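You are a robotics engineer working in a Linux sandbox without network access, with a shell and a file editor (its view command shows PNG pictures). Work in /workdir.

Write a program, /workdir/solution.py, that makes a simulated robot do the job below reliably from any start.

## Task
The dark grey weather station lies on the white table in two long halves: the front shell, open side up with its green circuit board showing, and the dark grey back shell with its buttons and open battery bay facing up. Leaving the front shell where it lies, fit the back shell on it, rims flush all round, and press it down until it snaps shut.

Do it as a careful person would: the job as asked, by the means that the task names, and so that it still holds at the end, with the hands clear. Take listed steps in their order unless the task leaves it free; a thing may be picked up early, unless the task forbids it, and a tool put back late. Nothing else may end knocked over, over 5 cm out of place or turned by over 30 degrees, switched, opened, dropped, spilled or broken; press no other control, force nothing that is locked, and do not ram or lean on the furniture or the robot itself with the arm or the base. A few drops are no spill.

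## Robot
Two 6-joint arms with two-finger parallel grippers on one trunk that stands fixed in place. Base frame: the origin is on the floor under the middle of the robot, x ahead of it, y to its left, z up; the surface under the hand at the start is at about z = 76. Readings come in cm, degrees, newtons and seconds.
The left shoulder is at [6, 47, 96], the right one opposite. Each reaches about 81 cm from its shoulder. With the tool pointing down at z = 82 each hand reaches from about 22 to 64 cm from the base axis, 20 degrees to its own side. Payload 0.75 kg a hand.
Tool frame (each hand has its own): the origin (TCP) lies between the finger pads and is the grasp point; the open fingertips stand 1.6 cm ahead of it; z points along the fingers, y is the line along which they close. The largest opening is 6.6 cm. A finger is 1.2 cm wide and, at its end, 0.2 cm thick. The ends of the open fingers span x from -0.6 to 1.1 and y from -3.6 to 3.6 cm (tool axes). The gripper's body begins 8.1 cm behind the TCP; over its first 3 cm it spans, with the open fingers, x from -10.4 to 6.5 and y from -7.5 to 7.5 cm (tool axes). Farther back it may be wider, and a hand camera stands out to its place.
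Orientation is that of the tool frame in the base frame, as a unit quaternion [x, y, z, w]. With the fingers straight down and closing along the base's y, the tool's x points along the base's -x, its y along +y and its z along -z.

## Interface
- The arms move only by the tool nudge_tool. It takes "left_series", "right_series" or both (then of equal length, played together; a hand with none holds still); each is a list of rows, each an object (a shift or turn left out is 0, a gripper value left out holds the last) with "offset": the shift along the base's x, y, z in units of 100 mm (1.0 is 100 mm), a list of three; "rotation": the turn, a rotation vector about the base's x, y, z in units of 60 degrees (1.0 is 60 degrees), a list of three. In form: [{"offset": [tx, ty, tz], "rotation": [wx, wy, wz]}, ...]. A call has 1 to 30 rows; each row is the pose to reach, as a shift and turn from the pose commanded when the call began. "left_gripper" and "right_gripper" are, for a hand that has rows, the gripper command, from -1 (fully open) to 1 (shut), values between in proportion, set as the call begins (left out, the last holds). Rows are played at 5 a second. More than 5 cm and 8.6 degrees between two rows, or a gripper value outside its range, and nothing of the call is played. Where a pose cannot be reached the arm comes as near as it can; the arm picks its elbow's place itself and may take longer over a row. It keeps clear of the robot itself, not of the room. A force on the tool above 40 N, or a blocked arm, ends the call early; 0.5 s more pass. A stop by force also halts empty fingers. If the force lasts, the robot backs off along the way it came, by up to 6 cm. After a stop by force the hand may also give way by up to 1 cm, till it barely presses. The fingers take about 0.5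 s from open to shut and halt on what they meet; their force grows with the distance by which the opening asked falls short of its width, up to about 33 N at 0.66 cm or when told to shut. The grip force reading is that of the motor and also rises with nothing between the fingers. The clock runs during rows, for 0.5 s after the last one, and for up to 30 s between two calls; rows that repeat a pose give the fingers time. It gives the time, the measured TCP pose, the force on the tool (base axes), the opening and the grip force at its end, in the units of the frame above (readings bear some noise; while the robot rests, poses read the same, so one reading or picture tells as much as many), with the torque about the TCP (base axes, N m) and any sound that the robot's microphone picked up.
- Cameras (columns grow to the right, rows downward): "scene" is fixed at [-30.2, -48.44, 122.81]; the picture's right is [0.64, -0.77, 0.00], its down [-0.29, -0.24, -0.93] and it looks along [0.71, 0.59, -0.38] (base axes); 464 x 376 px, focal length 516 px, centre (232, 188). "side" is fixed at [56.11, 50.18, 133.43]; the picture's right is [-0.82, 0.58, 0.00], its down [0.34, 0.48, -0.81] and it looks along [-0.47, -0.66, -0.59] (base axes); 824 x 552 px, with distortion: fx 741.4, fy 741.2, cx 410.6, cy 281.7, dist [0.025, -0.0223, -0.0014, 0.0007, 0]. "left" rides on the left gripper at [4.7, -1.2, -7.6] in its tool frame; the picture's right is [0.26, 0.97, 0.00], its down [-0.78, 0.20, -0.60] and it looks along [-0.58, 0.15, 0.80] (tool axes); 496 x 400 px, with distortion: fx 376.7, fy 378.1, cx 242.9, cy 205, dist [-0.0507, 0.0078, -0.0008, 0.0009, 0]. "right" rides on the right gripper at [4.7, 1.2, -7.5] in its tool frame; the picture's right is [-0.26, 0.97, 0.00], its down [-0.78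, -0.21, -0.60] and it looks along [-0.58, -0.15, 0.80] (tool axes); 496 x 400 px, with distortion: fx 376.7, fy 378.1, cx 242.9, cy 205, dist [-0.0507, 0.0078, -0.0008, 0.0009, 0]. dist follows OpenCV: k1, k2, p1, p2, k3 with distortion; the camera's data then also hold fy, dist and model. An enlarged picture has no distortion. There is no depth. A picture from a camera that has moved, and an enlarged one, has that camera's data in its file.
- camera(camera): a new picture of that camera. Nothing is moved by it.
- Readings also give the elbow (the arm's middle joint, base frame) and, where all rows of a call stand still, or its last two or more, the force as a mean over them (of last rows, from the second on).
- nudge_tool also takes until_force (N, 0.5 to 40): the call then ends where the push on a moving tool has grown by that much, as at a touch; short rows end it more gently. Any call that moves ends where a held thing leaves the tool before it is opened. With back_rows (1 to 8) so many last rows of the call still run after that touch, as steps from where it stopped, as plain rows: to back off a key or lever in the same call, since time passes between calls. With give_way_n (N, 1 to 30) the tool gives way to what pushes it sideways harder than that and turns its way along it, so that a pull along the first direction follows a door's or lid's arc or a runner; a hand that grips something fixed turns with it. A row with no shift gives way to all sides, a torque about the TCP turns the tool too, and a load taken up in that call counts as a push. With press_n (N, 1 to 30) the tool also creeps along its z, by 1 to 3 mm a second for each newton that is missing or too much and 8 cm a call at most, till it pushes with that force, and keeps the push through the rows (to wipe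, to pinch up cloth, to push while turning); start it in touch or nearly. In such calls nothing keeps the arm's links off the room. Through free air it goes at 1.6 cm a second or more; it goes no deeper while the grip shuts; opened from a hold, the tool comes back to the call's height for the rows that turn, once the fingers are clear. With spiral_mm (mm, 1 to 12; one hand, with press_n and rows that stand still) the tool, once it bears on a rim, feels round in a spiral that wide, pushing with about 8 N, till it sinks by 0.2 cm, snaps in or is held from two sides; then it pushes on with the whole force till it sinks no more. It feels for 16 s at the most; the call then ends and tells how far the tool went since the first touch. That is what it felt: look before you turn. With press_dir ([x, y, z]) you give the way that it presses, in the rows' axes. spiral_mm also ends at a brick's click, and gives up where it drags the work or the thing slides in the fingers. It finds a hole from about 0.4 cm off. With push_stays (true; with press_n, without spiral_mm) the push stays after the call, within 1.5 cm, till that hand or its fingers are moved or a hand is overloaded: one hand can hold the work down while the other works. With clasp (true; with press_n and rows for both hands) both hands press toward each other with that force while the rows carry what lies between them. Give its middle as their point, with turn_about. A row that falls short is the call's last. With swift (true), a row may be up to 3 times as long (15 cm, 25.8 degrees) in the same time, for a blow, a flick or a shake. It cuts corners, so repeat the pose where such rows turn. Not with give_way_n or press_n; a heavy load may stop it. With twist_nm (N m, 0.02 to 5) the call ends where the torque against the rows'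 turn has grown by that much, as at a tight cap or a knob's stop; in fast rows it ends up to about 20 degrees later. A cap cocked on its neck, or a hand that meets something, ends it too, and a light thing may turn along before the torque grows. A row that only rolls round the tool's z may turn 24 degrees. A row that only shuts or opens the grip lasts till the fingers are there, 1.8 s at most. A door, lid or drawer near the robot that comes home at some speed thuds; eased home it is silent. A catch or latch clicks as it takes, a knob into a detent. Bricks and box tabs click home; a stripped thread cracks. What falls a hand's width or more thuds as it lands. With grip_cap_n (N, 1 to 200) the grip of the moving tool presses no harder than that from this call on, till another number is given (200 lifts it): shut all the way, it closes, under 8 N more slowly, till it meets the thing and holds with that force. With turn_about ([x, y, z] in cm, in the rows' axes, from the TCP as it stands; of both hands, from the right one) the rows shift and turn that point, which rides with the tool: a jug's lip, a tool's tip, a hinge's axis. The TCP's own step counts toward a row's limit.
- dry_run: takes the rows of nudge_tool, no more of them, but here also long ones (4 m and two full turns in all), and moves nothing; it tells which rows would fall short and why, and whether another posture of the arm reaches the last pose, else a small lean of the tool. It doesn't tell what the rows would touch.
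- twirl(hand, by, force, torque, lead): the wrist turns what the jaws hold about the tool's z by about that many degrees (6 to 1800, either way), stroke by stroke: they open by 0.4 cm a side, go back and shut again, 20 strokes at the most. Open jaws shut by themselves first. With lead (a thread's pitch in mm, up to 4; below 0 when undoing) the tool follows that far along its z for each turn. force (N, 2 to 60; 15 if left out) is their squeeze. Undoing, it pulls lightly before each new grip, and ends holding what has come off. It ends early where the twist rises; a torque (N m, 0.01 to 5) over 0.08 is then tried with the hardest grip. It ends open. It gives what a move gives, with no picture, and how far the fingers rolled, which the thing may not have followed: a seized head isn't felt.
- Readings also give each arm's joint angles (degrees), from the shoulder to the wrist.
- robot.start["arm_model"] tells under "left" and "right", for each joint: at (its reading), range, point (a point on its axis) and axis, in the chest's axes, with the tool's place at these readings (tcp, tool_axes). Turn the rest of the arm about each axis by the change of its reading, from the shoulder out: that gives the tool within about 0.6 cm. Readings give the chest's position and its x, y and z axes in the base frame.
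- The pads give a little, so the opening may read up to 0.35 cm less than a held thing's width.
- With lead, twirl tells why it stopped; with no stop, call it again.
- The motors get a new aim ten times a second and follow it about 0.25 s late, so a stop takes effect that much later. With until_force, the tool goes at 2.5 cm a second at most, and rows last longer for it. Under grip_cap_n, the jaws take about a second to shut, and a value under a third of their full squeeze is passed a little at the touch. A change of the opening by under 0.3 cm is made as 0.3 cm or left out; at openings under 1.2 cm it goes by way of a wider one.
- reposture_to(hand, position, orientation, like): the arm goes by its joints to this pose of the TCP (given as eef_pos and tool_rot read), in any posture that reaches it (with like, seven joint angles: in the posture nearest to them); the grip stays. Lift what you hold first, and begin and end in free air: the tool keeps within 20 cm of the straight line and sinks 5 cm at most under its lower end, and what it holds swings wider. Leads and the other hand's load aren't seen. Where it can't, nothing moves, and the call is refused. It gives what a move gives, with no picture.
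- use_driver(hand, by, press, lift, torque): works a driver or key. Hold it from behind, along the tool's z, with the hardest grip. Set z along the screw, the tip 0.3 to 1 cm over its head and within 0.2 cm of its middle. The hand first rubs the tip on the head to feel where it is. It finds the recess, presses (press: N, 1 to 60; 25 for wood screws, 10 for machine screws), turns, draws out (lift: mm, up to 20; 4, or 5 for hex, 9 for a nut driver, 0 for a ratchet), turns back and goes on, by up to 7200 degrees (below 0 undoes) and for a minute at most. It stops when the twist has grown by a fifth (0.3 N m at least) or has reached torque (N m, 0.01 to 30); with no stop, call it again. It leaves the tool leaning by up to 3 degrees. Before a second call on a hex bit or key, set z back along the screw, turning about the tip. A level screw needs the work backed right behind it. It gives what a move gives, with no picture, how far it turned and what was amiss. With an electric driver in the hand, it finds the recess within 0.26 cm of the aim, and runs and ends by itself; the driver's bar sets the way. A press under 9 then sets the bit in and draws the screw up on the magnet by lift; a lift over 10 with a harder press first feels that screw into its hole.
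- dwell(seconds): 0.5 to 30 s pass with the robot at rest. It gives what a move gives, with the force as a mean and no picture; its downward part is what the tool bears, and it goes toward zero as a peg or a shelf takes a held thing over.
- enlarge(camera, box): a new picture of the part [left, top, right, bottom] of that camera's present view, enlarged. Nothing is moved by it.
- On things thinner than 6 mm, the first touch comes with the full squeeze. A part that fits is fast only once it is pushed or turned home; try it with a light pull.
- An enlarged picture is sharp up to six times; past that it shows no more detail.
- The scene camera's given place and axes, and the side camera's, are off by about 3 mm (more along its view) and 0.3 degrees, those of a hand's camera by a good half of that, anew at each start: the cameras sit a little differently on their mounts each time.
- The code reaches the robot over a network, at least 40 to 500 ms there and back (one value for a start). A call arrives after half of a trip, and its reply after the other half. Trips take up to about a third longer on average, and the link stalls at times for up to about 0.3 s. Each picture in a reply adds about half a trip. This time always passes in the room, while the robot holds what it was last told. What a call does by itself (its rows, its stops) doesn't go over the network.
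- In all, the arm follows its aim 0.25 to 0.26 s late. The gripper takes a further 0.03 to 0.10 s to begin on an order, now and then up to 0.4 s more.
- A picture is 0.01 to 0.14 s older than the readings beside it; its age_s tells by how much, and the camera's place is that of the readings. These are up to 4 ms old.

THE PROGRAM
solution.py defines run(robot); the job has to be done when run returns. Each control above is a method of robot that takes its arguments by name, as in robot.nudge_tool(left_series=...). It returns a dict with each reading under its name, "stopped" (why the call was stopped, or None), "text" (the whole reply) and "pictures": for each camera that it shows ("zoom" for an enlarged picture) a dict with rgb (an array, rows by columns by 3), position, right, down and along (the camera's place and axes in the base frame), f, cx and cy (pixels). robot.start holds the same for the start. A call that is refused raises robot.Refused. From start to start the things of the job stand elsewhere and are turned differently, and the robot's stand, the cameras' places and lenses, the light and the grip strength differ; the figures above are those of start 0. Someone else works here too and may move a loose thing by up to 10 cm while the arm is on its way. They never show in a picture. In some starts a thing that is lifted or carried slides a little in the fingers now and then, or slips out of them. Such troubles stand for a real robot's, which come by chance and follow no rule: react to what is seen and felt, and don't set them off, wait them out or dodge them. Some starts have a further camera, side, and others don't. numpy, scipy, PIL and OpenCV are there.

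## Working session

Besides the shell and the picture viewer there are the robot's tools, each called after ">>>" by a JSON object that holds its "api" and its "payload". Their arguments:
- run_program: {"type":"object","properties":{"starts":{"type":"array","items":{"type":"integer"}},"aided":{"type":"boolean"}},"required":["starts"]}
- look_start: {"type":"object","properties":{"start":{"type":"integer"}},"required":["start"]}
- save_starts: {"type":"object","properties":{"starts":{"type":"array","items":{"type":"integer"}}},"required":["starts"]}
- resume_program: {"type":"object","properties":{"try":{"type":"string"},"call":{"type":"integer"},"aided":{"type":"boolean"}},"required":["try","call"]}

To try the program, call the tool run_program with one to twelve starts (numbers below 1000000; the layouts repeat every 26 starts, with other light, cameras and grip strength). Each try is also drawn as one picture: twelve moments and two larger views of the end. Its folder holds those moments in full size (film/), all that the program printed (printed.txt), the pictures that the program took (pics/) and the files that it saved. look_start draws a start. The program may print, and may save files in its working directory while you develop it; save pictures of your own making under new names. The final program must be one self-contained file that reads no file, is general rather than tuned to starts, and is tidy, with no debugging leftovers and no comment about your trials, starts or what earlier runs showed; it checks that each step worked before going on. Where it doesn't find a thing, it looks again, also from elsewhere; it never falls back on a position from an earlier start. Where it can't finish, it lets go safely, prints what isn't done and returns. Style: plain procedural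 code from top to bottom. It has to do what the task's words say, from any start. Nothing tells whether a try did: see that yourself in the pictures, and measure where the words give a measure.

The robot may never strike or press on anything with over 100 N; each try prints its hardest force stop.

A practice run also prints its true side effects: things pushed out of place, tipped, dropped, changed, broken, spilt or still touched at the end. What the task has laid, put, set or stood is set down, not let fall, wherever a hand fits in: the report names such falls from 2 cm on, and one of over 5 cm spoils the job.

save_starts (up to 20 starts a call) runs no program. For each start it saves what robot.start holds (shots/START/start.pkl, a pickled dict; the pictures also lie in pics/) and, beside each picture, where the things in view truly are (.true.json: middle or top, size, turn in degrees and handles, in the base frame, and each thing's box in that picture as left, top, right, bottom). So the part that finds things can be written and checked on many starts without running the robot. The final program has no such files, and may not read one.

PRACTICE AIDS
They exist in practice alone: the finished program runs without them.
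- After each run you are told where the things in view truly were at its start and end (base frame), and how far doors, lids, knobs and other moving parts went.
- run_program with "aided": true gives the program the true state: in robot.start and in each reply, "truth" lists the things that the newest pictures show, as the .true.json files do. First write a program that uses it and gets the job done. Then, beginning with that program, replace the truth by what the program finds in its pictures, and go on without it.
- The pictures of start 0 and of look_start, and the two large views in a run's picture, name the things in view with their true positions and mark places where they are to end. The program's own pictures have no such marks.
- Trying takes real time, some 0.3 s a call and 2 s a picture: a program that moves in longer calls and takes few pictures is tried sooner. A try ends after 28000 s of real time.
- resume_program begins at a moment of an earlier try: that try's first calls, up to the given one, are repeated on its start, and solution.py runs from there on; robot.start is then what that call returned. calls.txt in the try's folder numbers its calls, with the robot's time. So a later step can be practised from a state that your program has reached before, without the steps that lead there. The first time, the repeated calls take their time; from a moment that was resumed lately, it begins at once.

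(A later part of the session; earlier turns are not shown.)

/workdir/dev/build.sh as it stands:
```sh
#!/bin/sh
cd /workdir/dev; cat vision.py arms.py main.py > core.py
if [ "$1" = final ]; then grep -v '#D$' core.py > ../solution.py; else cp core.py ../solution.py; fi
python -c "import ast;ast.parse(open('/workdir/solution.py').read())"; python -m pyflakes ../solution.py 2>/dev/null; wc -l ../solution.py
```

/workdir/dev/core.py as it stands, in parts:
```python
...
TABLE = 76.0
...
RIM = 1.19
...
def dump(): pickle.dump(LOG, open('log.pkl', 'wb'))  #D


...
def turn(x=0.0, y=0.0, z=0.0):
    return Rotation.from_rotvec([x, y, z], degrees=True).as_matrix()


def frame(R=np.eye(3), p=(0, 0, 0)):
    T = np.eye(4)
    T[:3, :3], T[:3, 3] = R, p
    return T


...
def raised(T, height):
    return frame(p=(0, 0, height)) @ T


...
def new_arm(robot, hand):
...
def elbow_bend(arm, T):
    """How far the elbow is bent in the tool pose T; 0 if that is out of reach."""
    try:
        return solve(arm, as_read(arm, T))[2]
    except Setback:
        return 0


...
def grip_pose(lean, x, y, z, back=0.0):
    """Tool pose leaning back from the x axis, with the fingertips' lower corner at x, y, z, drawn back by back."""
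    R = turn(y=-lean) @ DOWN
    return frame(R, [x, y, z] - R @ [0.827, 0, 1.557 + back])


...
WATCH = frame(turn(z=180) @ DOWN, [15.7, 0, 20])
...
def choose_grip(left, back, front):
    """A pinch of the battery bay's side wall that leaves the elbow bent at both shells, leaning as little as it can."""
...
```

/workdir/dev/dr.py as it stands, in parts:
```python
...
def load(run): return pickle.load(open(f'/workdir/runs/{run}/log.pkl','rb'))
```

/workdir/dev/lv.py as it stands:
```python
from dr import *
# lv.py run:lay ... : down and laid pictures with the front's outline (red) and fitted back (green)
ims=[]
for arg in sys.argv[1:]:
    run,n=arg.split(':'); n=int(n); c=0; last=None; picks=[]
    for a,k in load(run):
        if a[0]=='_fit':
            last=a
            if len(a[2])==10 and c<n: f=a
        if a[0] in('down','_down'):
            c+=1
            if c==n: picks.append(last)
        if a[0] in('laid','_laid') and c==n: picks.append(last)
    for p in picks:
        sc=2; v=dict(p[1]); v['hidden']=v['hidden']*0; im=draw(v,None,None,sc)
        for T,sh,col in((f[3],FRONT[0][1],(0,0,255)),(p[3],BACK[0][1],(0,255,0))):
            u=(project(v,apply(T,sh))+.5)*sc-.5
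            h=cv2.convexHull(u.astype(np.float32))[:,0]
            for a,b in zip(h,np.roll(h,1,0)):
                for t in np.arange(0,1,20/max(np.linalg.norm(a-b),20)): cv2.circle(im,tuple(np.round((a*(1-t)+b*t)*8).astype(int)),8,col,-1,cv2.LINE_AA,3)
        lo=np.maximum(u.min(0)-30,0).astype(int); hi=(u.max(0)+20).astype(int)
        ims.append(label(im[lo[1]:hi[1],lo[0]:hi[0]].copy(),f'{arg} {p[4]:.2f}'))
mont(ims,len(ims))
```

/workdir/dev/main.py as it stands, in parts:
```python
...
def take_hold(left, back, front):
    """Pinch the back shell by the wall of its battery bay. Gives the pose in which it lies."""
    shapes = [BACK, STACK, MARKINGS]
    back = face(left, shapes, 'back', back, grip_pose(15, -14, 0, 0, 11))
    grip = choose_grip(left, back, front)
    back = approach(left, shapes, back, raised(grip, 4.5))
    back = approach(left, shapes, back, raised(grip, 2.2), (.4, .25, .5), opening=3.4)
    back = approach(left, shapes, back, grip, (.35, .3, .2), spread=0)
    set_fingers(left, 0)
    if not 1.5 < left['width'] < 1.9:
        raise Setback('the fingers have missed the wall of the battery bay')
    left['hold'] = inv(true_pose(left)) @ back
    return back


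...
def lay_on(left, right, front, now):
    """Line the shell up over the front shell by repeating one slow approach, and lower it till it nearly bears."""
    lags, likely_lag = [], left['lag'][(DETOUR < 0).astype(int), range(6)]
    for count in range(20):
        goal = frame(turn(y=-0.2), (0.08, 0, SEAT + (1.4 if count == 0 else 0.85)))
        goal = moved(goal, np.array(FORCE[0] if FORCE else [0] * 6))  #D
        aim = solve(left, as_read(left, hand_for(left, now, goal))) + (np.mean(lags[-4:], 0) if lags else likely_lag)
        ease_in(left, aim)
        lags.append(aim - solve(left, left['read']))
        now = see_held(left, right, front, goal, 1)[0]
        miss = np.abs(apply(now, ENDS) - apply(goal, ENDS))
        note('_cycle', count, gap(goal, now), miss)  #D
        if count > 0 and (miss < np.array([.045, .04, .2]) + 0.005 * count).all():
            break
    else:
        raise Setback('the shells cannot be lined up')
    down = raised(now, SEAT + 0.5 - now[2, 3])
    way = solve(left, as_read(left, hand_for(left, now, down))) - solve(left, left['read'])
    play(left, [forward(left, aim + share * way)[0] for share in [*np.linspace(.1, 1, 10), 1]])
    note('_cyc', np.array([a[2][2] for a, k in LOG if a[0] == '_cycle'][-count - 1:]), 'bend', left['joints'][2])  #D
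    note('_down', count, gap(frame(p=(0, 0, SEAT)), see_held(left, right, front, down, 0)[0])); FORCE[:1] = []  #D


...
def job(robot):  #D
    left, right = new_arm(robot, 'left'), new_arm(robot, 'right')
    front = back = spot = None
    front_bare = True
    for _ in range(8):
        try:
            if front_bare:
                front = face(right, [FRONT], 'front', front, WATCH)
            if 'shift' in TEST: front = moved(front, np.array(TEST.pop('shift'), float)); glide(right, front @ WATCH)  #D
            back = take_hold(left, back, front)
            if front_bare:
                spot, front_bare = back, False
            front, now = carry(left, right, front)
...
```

```bash
cd /workdir/dev; python lv.py 036_start11:5 036_start11:6; cp /workdir/v1.png /workdir/v2.png; python lv.py 036_start7:6 036_start7:7; ls ../runs/036_start11 ../runs/036_start11/film; cat dr.py
```

```text
../runs/036_start11:
calls.txt
film
film.png
log.pkl
pics
printed.txt
solution.py

../runs/036_start11/film:
00_0s.png
01_29s.png
02_61s.png
03_103s.png
04_132s.png
05_166s.png
06_217s.png
07_275s.png
08_349s.png
09_492s.png
10_617s.png
11_735s.png
import sys,pickle; sys.path.insert(0,'/workdir/dev')
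from core import *
np.set_printoptions(precision=2,suppress=True,linewidth=200)
def draw(v,shape,T,sc=1.5,g=.6,im=None):
    if im is None:
        im=(255*(v['rgb'][:,:,::-1]/255.)**g).astype(np.uint8); im[v['hidden']>0,0]=160
        im=cv2.resize(im,None,fx=sc,fy=sc,interpolation=cv2.INTER_CUBIC)
    if shape is None: return im
    sp,n,c,sh=edge_points(v,shape,T)
    if len(sp)==0: return im
    u=project(v,apply(T,sp)); e,w=find_edges(v,u,n,c,2); r=((e-u)*n).sum(1)
    for uu,ww,rr in zip(u,w,r):
        cv2.circle(im,tuple(np.round(((uu+.5)*sc-.5)*8).astype(int)),7,(0,255,0) if ww>.2 and abs(rr)<1 else (0,0,255),-1,cv2.LINE_AA,3)
    return im
def mont(ims,cols,out='/workdir/v1.png'):
    H=max(i.shape[0] for i in ims);W=max(i.shape[1] for i in ims)
    ims=[np.pad(i,((0,H-i.shape[0]),(0,W-i.shape[1]),(0,0))) for i in ims]
    while len(ims)%cols: ims.append(ims[0]*0)
    cv2.imwrite(out,np.vstack([np.hstack(ims[i:i+cols]) for i in range(0,len(ims),cols)]))
def label(im,t):
    cv2.putText(im,t,(5,15),0,0.5,(0,0,255),1,cv2.LINE_AA); return im
def load(run): return pickle.load(open(f'/workdir/runs/{run}/log.pkl','rb'))
```

View /workdir/v2.png

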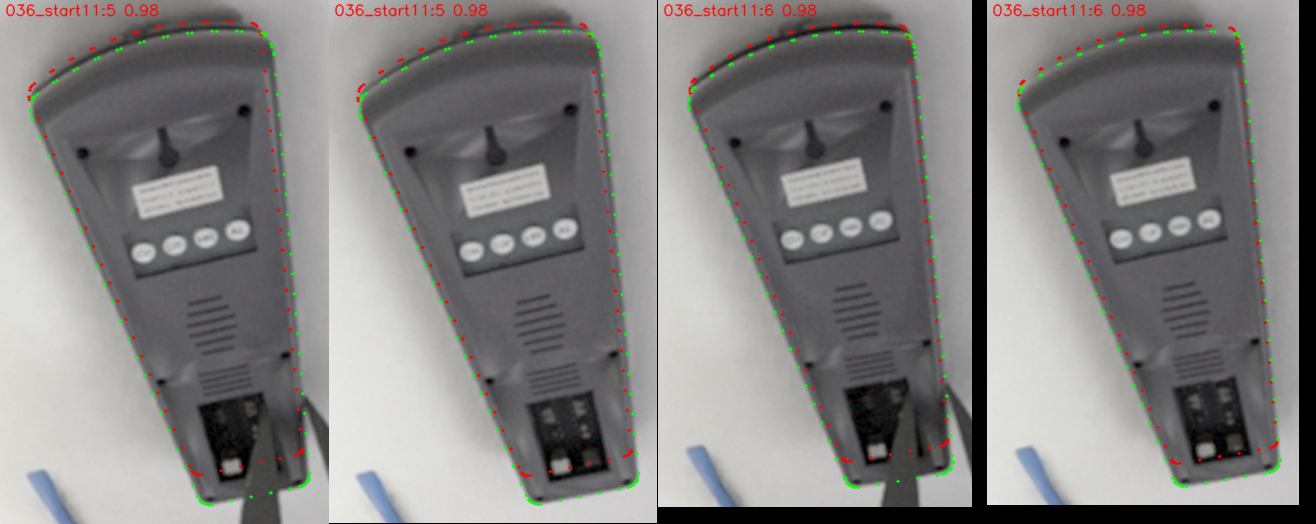

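View /workdir/v1.png

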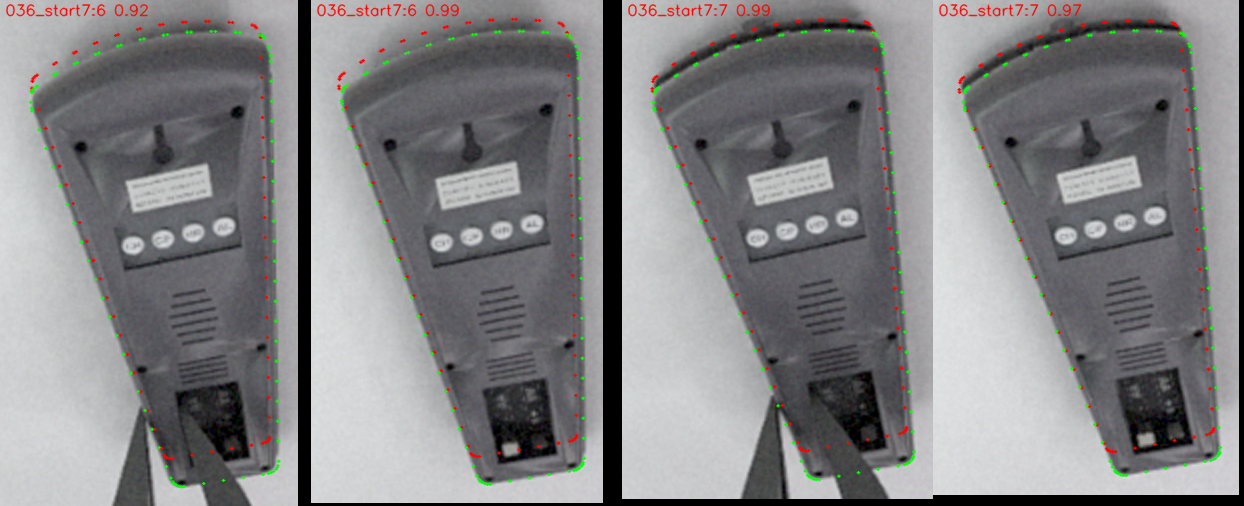

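```bash
cd /workdir/dev; cat > pool.py <<'EOF'
from dr import *
import glob
rows=[]
for d in sorted(glob.glob('/workdir/runs/0[23]*')):
    name=d.split('/')[-1]
    if int(name[:3])<int(sys.argv[1]): continue
    try: L=pickle.load(open(d+'/log.pkl','rb'))
    except Exception as e: continue
    cur=None; cyc=None
    for a,k in L:
        if a[0] in('_cycle','cycle'): cyc=a[2]
        if a[0] in('_down','down'):
            cur=dict(name=name,down=a[2],cyc=cyc,laid=None,snap=None,front=None); rows.append(cur)
        if cur is None: continue
        if a[0] in('_laid','laid') and cur['laid'] is None: cur['laid']=a[2]
        if a[0] in('press','_press') and cur['front'] is None: cur['snap']=cur['snap'] or False
        if a[0]=='heard' and 'snap' in str(a[2]): cur['snap']=True
        if a[0] in('_leg','leg') and cur['front'] is None: cur['front']=a[6]
pickle.dump(rows,open('pool.pkl','wb'))
for r in sorted(rows,key=lambda r:r['down'][0]):
    f=lambda v,i:' '.join('%5.2f'%v[j] for j in i) if v is not None else '-'
    print(r['name'].ljust(12),'down',f(r['down'],[0,1,2,4]),'| laid',f(r['laid'],[0,1,2]),'| snap',r['snap'],'| fr','%.1f'%np.hypot(*r['front'][:2]) if r['front'] is not None else '')
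EOF
python pool.py 28
```

```text
029_start13  down -0.18 -0.06  0.09  0.42 | laid - | snap None | fr 0.4
029_start7   down -0.15  0.01  0.11  0.21 | laid - | snap None | fr 0.6
031_start4   down -0.12  0.01  0.02  0.33 | laid -0.14 -0.02  0.03 | snap True | fr 
029_start13  down -0.12  0.01  0.14  0.33 | laid - | snap None | fr 
034_start24  down -0.12  0.03  0.10  0.30 | laid  0.23  0.12  0.39 | snap None | fr 2.0
035_start7   down -0.12 -0.02  0.78  0.07 | laid -0.23 -0.09  0.07 | snap None | fr 0.1
029_start13  down -0.11 -0.07  0.11  0.27 | laid - | snap None | fr 0.1
035_start3   down -0.10 -0.08  0.31  0.18 | laid -0.17 -0.17  0.06 | snap None | fr 0.0
029_start1   down -0.10 -0.00  0.26  0.20 | laid - | snap None | fr 
035_start4   down -0.10  0.03  0.59  0.26 | laid -0.19  0.03  0.04 | snap None | fr 0.2
029_start13  down -0.10 -0.02  0.11  0.18 | laid - | snap None | fr 0.3
035_start16  down -0.10  0.06  0.36  0.29 | laid  0.00  0.02  0.05 | snap True | fr 
035_start16  down -0.10  0.01  0.37  0.32 | laid  0.02 -0.02  0.05 | snap None | fr 0.4
035_start4   down -0.09  0.01  0.60  0.12 | laid -0.11  0.01 -0.01 | snap None | fr 0.3
035_start7   down -0.09  0.04  0.53  0.01 | laid -0.01  0.01  0.08 | snap None | fr 0.5
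036_start7   down -0.09 -0.06  0.16  0.17 | laid -0.16 -0.08  0.02 | snap None | fr 0.6
034_start24  down -0.08  0.03  0.07  0.17 | laid -0.09  0.02  0.04 | snap True | fr 
036_start0   down -0.08 -0.04  0.45  0.14 | laid -0.02 -0.02  0.11 | snap None | fr 0.4
035_start21  down -0.08 -0.00  0.70  0.02 | laid  0.00 -0.01  0.09 | snap None | fr 0.2
029_start7   down -0.08 -0.04  0.26  0.19 | laid - | snap None | fr 
036_start0   down -0.08  0.15  0.35  0.09 | laid -0.03  0.08  0.03 | snap None | fr 0.1
035_start7   down -0.08 -0.03  0.73  0.23 | laid -0.22 -0.05  0.08 | snap None | fr 0.1
035_start4   down -0.08 -0.02  0.71  0.27 | laid -0.10  0.02  0.01 | snap None | fr 0.3
035_start16  down -0.08 -0.01  0.20  0.09 | laid -0.08  0.01  0.08 | snap None | fr 0.4
029_start7   down -0.08  0.00  0.27  0.14 | laid - | snap None | fr 0.6
036_start21  down -0.08 -0.01  0.30  0.23 | laid  0.00  0.03  0.04 | snap None | fr 0.3
035_start4   down -0.08 -0.00  0.54  0.12 | laid  0.01  0.02  0.03 | snap None | fr 0.3
035_start4   down -0.08 -0.02  0.59  0.02 | laid -0.08  0.02  0.01 | snap None | fr 0.5
036_start7   down -0.07 -0.02  0.28  0.03 | laid -0.14 -0.06  0.06 | snap None | fr 0.3
036_start7   down -0.07 -0.04  0.36  0.09 | laid -0.19 -0.08  0.04 | snap False | fr 1.2
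035_start7   down -0.07 -0.02  0.54  0.24 | laid  0.01 -0.00  0.07 | snap None | fr 0.3
029_start1   down -0.06  0.06  0.23 -0.20 | laid - | snap None | fr 0.3
034_start25  down -0.06  0.02  0.16  0.33 | laid -0.06 -0.00  0.09 | snap True | fr 
036_start11  down -0.06 -0.03  0.30  0.09 | laid -0.02  0.03  0.17 | snap False | fr 1.7
035_start4   down -0.06  0.01  0.62  0.25 | laid -0.10  0.04  0.02 | snap True | fr 
030_start23  down -0.06  0.03  0.08  0.29 | laid -0.08  0.05  0.02 | snap True | fr 
035_start4   down -0.06  0.03  0.68  0.19 | laid -0.11  0.05  0.00 | snap None | fr 0.1
029_start7   down -0.06  0.07  0.13 -0.10 | laid - | snap None | fr 
032_start10  down -0.06  0.05  0.21  0.03 | laid -0.04  0.04  0.09 | snap True | fr 
035_start16  down -0.06 -0.03  0.35  0.36 | laid  0.04 -0.02  0.09 | snap None | fr 0.2
036_start24  down -0.05  0.00  0.50 -0.15 | laid -0.02  0.00  0.03 | snap None | fr 0.2
029_start7   down -0.05 -0.01  0.07 -0.00 | laid - | snap None | fr 0.6
035_start0   down -0.05 -0.03  0.25  0.52 | laid -0.06 -0.04  0.13 | snap None | fr 1.4
030_start17  down -0.05 -0.03  0.17  0.40 | laid -0.06 -0.03  0.06 | snap True | fr 
032_start16  down -0.05 -0.03  0.21  0.07 | laid - | snap None | fr 
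032_start9   down -0.05  0.08  0.14 -0.09 | laid -0.06  0.06  0.08 | snap True | fr 
036_start6   down -0.05  0.04  0.45  0.16 | laid  0.06  0.04  0.13 | snap True | fr 
035_start0   down -0.05 -0.05  0.44  0.34 | laid  0.03 -0.02  0.10 | snap None | fr 0.1
035_start7   down -0.05 -0.03  0.69  0.23 | laid -0.15 -0.07  0.07 | snap None | fr 0.5
036_start6   down -0.05  0.01  0.50 -0.19 | laid  0.01  0.01  0.13 | snap None | fr 0.2
036_start0   down -0.05 -0.04  0.46  0.27 | laid  0.01 -0.03  0.09 | snap None | fr 0.3
032_start7   down -0.05  0.02  0.12  0.23 | laid -0.06  0.00  0.06 | snap True | fr 
036_start24  down -0.04  0.05  0.51 -0.13 | laid  0.01  0.01  0.03 | snap None | fr 0.1
029_start1   down -0.04 -0.01  0.21  0.02 | laid - | snap None | fr 0.2
036_start6   down -0.04  0.03  0.37  0.05 | laid  0.06  0.02  0.11 | snap None | fr 0.3
035_start0   down -0.04  0.11  0.35  0.03 | laid -0.09  0.11  0.05 | snap None | fr 0.4
036_start24  down -0.04 -0.03  0.41  0.21 | laid -0.00 -0.01  0.02 | snap None | fr 0.2
036_start6   down -0.04 -0.04  0.36 -0.05 | laid  0.04 -0.04  0.11 | snap None | fr 0.5
036_start21  down -0.04 -0.04  0.30  0.09 | laid -0.01 -0.10  0.06 | snap None | fr 0.2
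034_start12  down -0.04 -0.04  0.17  0.34 | laid -0.04 -0.06  0.05 | snap True | fr 
033_start2   down -0.04 -0.02  0.10  0.11 | laid -0.19 -0.09  0.04 | snap True | fr 
034_start13  down -0.03  0.00  0.21  0.28 | laid -0.05 -0.03  0.10 | snap True | fr 
035_start21  down -0.03 -0.01  0.68  0.08 | laid -0.03 -0.00  0.07 | snap None | fr 3.4
036_start21  down -0.03  0.03  0.41 -0.31 | laid  0.05  0.02  0.06 | snap None | fr 1.6
035_start0   down -0.03  0.05  0.32  0.39 | laid  0.05  0.03  0.05 | snap None | fr 0.1
035_start7   down -0.03 -0.01  0.76 -0.02 | laid -0.16 -0.05  0.06 | snap False | fr 0.6
029_start1   down -0.03 -0.11  0.34  0.05 | laid - | snap None | fr 
036_start11  down -0.03 -0.09  0.26 -0.14 | laid -0.08 -0.08  0.07 | snap False | fr 0.5
035_start7   down -0.03  0.02  0.53  0.15 | laid -0.03 -0.05  0.04 | snap True | fr 
030_start3   down -0.02  0.02  0.27  0.20 | laid  0.00  0.01  0.08 | snap True | fr 
033_start21  down -0.02 -0.01  0.10  0.40 | laid -0.01 -0.00  0.06 | snap True | fr 
036_start7   down -0.02 -0.01  0.33  0.09 | laid -0.16 -0.10  0.02 | snap None | fr 0.5
029_start7   down -0.02 -0.01  0.18 -0.10 | laid - | snap None | fr 0.2
029_start1   down -0.02  0.03  0.39  0.19 | laid - | snap None | fr 
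035_start7   down -0.01  0.06  0.45  0.02 | laid -0.00  0.02  0.06 | snap None | fr 0.5
035_start3   down -0.01 -0.01  0.32 -0.05 | laid -0.03 -0.05  0.06 | snap None | fr 0.3
030_start18  down -0.01  0.01  0.19  0.23 | laid -0.07  0.01  0.13 | snap True | fr 
036_start7   down -0.01  0.04  0.16  0.27 | laid -0.02  0.00  0.10 | snap None | fr 0.5
029_start13  down -0.01  0.02  0.24 -0.04 | laid - | snap None | fr 0.2
035_start16  down -0.01  0.06  0.41  0.08 | laid  0.07  0.02  0.08 | snap None | fr 0.1
036_start21  down -0.01 -0.01  0.42  0.03 | laid  0.05 -0.02  0.05 | snap None | fr 0.2
036_start11  down -0.01 -0.06  0.36  0.03 | laid  0.08 -0.00  0.16 | snap None | fr 0.5
035_start16  down -0.00 -0.09  0.30  0.22 | laid  0.06 -0.07  0.08 | snap None | fr 0.3
031_start6   down -0.00  0.04  0.18 -0.13 | laid -0.03  0.03  0.12 | snap True | fr 
036_start7   down -0.00 -0.06  0.36  0.03 | laid -0.03 -0.07  0.06 | snap True | fr 
036_start6   down  0.00 -0.05  0.53 -0.09 | laid  0.03 -0.02  0.10 | snap None | fr 0.5
029_start1   down  0.00  0.02  0.10  0.04 | laid - | snap None | fr 0.1
036_start7   down  0.00  0.04  0.38  0.17 | laid -0.00 -0.01  0.06 | snap None | fr 0.2
029_start8   down  0.00  0.04  0.10 -0.02 | laid - | snap None | fr 
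031_start5   down  0.00 -0.07  0.21  0.19 | laid -0.02 -0.05  0.06 | snap True | fr 
036_start0   down  0.00  0.03  0.62 -0.07 | laid  0.10 -0.00  0.09 | snap None | fr 0.4
036_start21  down  0.01  0.01  0.61 -0.03 | laid  0.03  0.02  0.05 | snap None | fr 0.3
035_start0   down  0.01 -0.04  0.21  0.21 | laid -0.05 -0.03  0.07 | snap None | fr 0.3
035_start3   down  0.01 -0.04  0.27  0.08 | laid -0.01 -0.04  0.13 | snap None | fr 0.3
035_start3   down  0.01 -0.04  0.35  0.17 | laid -0.07 -0.16  0.10 | snap None | fr 0.5
030_start22  down  0.01  0.05  0.13  0.13 | laid -0.01  0.04  0.05 | snap True | fr 
029_start1   down  0.01  0.05  0.24  0.11 | laid - | snap None | fr 0.4
035_start0   down  0.02  0.07  0.42  0.03 | laid  0.07  0.01  0.08 | snap True | fr 
035_start3   down  0.02  0.03  0.46  0.07 | laid  0.10 -0.00  0.08 | snap None | fr 0.1
036_start24  down  0.02 -0.04  0.48 -0.12 | laid  0.01 -0.04  0.03 | snap None | fr 0.2
036_start24  down  0.02  0.05  0.48 -0.27 | laid  0.00  0.04  0.02 | snap True | fr 
032_start8   down  0.02 -0.00  0.22  0.25 | laid  0.02 -0.03  0.07 | snap True | fr 
036_start6   down  0.02 -0.06  0.43 -0.17 | laid  0.12  0.00  0.14 | snap None | fr 0.1
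031_start6   down  0.02  0.08  0.26  0.22 | laid  0.01  0.09  0.11 | snap False | fr 0.9
036_start11  down  0.02 -0.01  0.43 -0.16 | laid  0.09 -0.00  0.09 | snap None | fr 0.2
036_start0   down  0.02  0.02  0.50  0.06 | laid  0.04  0.01  0.07 | snap None | fr 0.2
035_start3   down  0.03  0.05  0.38  0.28 | laid  0.07  0.00  0.07 | snap None | fr 0.3
030_start15  down  0.03  0.08  0.16  0.19 | laid  0.04  0.04  0.12 | snap True | fr 
031_start0   down  0.03  0.03  0.15  0.22 | laid  0.04  0.01  0.10 | snap True | fr 
033_start11  down  0.03 -0.03  0.19 -0.28 | laid -0.02 -0.01  0.12 | snap True | fr 
034_start14  down  0.03  0.02  0.22 -0.25 | laid  0.03 -0.00  0.15 | snap True | fr 
035_start3   down  0.04  0.02  0.25  0.23 | laid -0.02 -0.07  0.09 | snap True | fr 
036_start21  down  0.04  0.00  0.46  0.21 | laid  0.04  0.01  0.04 | snap True | fr 
030_start19  down  0.04  0.04  0.25  0.05 | laid  0.04  0.02  0.07 | snap True | fr 
036_start11  down  0.04 -0.01  0.46 -0.22 | laid  0.06 -0.03  0.13 | snap None | fr 0.1
036_start24  down  0.05  0.05  0.50 -0.22 | laid  0.04  0.05  0.03 | snap None | fr 0.1
035_start16  down  0.05  0.02  0.54  0.16 | laid  0.07  0.03  0.06 | snap None | fr 0.1
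033_start16  down  0.05 -0.02  0.14  0.08 | laid  0.07  0.00  0.07 | snap True | fr 
029_start7   down  0.06  0.10  0.28 -0.01 | laid - | snap None | fr 
036_start0   down  0.06 -0.04  0.54 -0.15 | laid  0.09 -0.01  0.09 | snap True | fr 
036_start11  down  0.07  0.00  0.61 -0.25 | laid  0.14 -0.00  0.13 | snap None | fr 0.3
036_start7   down  0.07 -0.09  0.39 -0.23 | laid -0.15 -0.09  0.12 | snap False | fr 1.5
035_start0   down  0.08  0.04  0.40  0.09 | laid  0.04  0.01  0.06 | snap None | fr 0.1
029_start1   down  0.11  0.08  0.37 -0.30 | laid - | snap None | fr 
030_start1   down  0.12 -0.06  0.28 -0.13 | laid  0.03 -0.04  0.15 | snap True | fr 
031_start2   down  0.15  0.02  0.08 -0.05 | laid  0.11  0.02  0.10 | snap True | fr 
```

```bash
cd /workdir/dev; ls ../shots | head -40; cat mk.py; cat > reach2.py <<'EOF'
from dr import *
import json,glob
class R: pass
for s in range(26):
    try: st=pickle.load(open(f'/workdir/shots/{s}/start.pkl','rb'))
    except Exception as e: print(s,e); continue
    r=R(); r.start=st
    L=new_arm(r,'left')
    t=json.load(open(glob.glob(f'/workdir/shots/{s}/pics/*scene*.true.json')[0]))
    if s==0: print(json.dumps(t)[:1500])
    break
EOF
python reach2.py
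```

```text
0
1
10
11
12
13
14
15
16
17
18
19
2
20
21
22
23
24
25
3
4
5
6
7
8
9
import sys,pickle,re
tests=eval(sys.argv[1])
d={tuple(pickle.load(open(f'/workdir/shots/{s}/start.pkl','rb'))['left_eef_pos'][:2]):t for s,t in tests.items()}
src=open('/workdir/solution.py').read()
open('/workdir/solution.py','w').write(src.replace('TESTS = {}  #D','TESTS = '+repr(d)+'  #D'))
print(d)
{"time_s": 0.0, "things": [{"name": "grey station front shell", "centre": [33.2, -14.9, 76.7], "size": [23.5, 8.5, 1.4], "yaw": -92.0, "tilt": 0, "foot_top_z": [76.0, 77.4], "box": [255, 251, 400, 326]}, {"name": "grey station alarm button", "centre": [33.2, 10.5, 77.8], "handles": [[33.2, 10.5, 77.9]], "moves": "slides", "axis": [-0.02, 0.0, -1.0], "now": -0.0, "shut_open": [0.0, 0.1]}, {"name": "grey station hour button", "centre": [34.4, 10.5, 77.8], "handles": [[34.4, 10.5, 77.9]], "moves": "slides", "axis": [-0.02, 0.0, -1.0], "now": -0.0, "shut_open": [0.0, 0.1]}, {"name": "grey station unit button", "centre": [35.6, 10.5, 77.8], "handles": [[35.6, 10.5, 77.9]], "moves": "slides", "axis": [-0.02, 0.0, -1.0], "now": -0.0, "shut_open": [0.0, 0.1]}, {"name": "grey station channel button", "centre": [36.8, 10.5, 77.7], "handles": [[36.8, 10.5, 77.9]], "moves": "slides", "axis": [-0.02, 0.0, -1.0], "now": -0.0, "shut_open": [0.0, 0.1]}, {"name": "grey station talk button", "centre": [32.8, -26.7, 76.8], "handles": [[32.8, -26.9, 76.8]], "moves": "slides", "axis": [0.03, 1.0, 0.0], "now": -0.0, "shut_open": [0.0, 0.1]}, {"name": "grey station back shell", "centre": [35.0, 15.0, 77.0], "size": [23.5, 8.5, 1.9], "yaw": -90.0, "tilt": 1, "foot_top_z": [76.0, 78.1], "box": [144, 202, 252, 255]}, {"name": "grey station second battery slot spring", "centre": [34.3, 19.4, 77.0], "moves": "slides", "axis":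 [0.0, -1.0, 0.0], "now": -0.0, "shut_open": [0.0, 0.2]}, {"name": "grey statio
```

```bash
cd /workdir/dev; cat > reach2.py <<'EOF'
from dr import *
import json,glob
class R: pass
for s in range(26):
    st=pickle.load(open(f'/workdir/shots/{s}/start.pkl','rb'))
    r=R(); r.start=st
    L=new_arm(r,'left'); Rr=new_arm(r,'right')
    t=json.load(open(glob.glob(f'/workdir/shots/{s}/pics/*scene*.true.json')[0]))
    P={}
    for th in t['things']:
        if th['name'].endswith('shell'): P[th['name'].split()[2]]=th
    def pose(th):
        y=th['yaw']
        if y>0: y-=180
        return frame(turn(z=y),[*th['centre'][:2],TABLE])
    try: f,b=pose(P['front']),pose(P['back'])
    except KeyError: print(s,'missing'); continue
    out=[]
    for off in (grip_pose(15,-14,0,0,11),grip_pose(20,-14,0,0,11),grip_pose(15,-17,0,0,11),grip_pose(22,-15,0,0,11)):
        out.append('%3.0f/%3.0f'%(elbow_bend(L,b@off),elbow_bend(L,raised(f,RIM)@off)))
    g=choose_grip(L,b,f)
    print(s,np.round(f[:2,3]),P['front']['yaw'],np.round(b[:2,3]),P['back']['yaw'],out,'lean %.0f'%np.degrees(np.arccos(-g[2,2])),'R %.0f'%elbow_bend(Rr,f@WATCH))
EOF
python reach2.py
```

```text
0 [ 33. -15.] -92.0 [35. 15.] -90.0 ['125/ 78', '128/ 85', '127/ 85', '129/ 90'] lean 25 R 116
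1 [ 40. -14.] -99.0 [40. 20.] -90.0 ['117/ 55', '119/ 63', '118/ 63', '119/ 68'] lean 32 R 105
2 [ 36. -19.] -89.0 [35. 15.] -90.0 ['125/ 61', '128/ 71', '127/ 71', '129/ 77'] lean 32 R 114
3 [ 37. -15.] -91.0 [35. 15.] -90.0 ['125/ 70', '128/ 78', '127/ 78', '129/ 83'] lean 32 R 109
4 [ 34. -14.] -89.0 [35. 15.] -90.0 ['125/ 81', '128/ 88', '127/ 88', '129/ 93'] lean 25 R 113
5 [ 35. -16.] -98.0 [35. 15.] -90.0 ['125/ 64', '128/ 72', '127/ 72', '129/ 78'] lean 25 R 118
6 [ 37. -15.] -91.0 [35. 15.] -90.0 ['125/ 71', '128/ 79', '127/ 79', '129/ 85'] lean 32 R 109
7 [ 37. -16.] -82.0 [35. 15.] -90.0 ['125/ 74', '128/ 83', '127/ 83', '129/ 89'] lean 32 R 105
8 [ 34. -16.] -92.0 [35. 15.] -90.0 ['125/ 72', '128/ 80', '127/ 80', '129/ 85'] lean 32 R 116
9 [ 36. -13.] -90.0 [35. 20.] -90.0 ['128/ 80', '129/ 87', '129/ 87', '130/ 92'] lean 25 R 108
10 [ 36. -17.] -94.0 [35. 15.] -90.0 ['125/ 64', '128/ 73', '127/ 73', '129/ 78'] lean 32 R 114
11 [ 41. -19.] -100.0 [40. 10.] -90.0 ['111/  0', '114/ 39', '114/ 39', '116/ 48'] lean 43 R 108
12 [ 35. -13.] -89.0 [35. 20.] -90.0 ['128/ 81', '130/ 89', '129/ 89', '130/ 94'] lean 25 R 109
13 [ 37. -13.] -86.0 [35. 15.] -90.0 ['125/ 80', '128/ 88', '127/ 88', '129/ 93'] lean 25 R 104
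14 [ 43. -11.] -91.0 [45. 25.] -90.0 ['107/ 67', '107/ 74', '107/ 74', '107/ 79'] lean 25 R 91
15 [ 37. -15.] -80.0 [35. 15.] -90.0 ['125/ 79', '128/ 87', '127/ 87', '129/ 93'] lean 25 R 102
16 [ 40. -16.] -98.0 [40. 15.] -90.0 ['115/ 50', '117/ 60', '117/ 60', '118/ 65'] lean 38 R 108
17 [ 37. -15.] -94.0 [35. 15.] -90.0 ['125/ 69', '128/ 77', '127/ 77', '129/ 82'] lean 32 R 110
18 [ 33. -13.] -94.0 [35. 15.] -90.0 ['125/ 80', '128/ 87', '127/ 87', '129/ 92'] lean 25 R 115
19 [ 35. -16.] -85.0 [35. 15.] -90.0 ['125/ 77', '128/ 85', '127/ 85', '129/ 90'] lean 32 R 109
20 [ 37. -14.] -84.0 [35. 15.] -90.0 ['125/ 78', '128/ 86', '127/ 86', '129/ 92'] lean 25 R 104
21 [ 37. -18.] -99.0 [35. 10.] -90.0 ['121/ 49', '124/ 59', '124/ 59', '126/ 65'] lean 38 R 115
22 [ 35. -15.] -84.0 [35. 20.] -90.0 ['128/ 79', '130/ 87', '129/ 88', '130/ 93'] lean 25 R 107
23 [ 34. -15.] -92.0 [35. 15.] -90.0 ['125/ 77', '128/ 84', '127/ 85', '129/ 90'] lean 25 R 115
24 [ 42. -11.] -83.0 [40. 20.] -90.0 ['118/ 75', '119/ 83', '118/ 83', '119/ 89'] lean 32 R 89
25 [ 38. -15.] -89.0 [40. 20.] -90.0 ['118/ 69', '119/ 77', '118/ 77', '119/ 83'] lean 25 R 105
```

```bash
cd /workdir/dev; cp main.py main_c6a.py; sed -i 's/(0.08, 0, SEAT + (1.4/(0.14, 0, SEAT + (1.4/; s/SEAT + 0.5 - now\[2, 3\]/SEAT + 0.55 - now[2, 3]/; s/grip_pose(15, -14, 0, 0, 11)/grip_pose(20, -14, 0, 0, 11)/; s/for _ in range(8):/for _ in range(10):/' main.py; diff main_c6a.py main.py; ./build.sh; python mk.py "{s:{'lays':4} for s in (7,11,21,3,4,16)}"
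```

```text
22c22
<     back = face(left, shapes, 'back', back, grip_pose(15, -14, 0, 0, 11))
---
>     back = face(left, shapes, 'back', back, grip_pose(20, -14, 0, 0, 11))
101c101
<         goal = frame(turn(y=-0.2), (0.08, 0, SEAT + (1.4 if count == 0 else 0.85)))
---
>         goal = frame(turn(y=-0.2), (0.14, 0, SEAT + (1.4 if count == 0 else 0.85)))
113c113
<     down = raised(now, SEAT + 0.5 - now[2, 3])
---
>     down = raised(now, SEAT + 0.55 - now[2, 3])
203c203
<     for _ in range(8):
---
>     for _ in range(10):
746 ../solution.py
{(33.58, 11.28): {'lays': 4}, (33.13, 12.59): {'lays': 4}, (33.01, 12.82): {'lays': 4}, (33.07, 12.86): {'lays': 4}, (32.56, 13.87): {'lays': 4}, (31.87, 15.49): {'lays': 4}}
```

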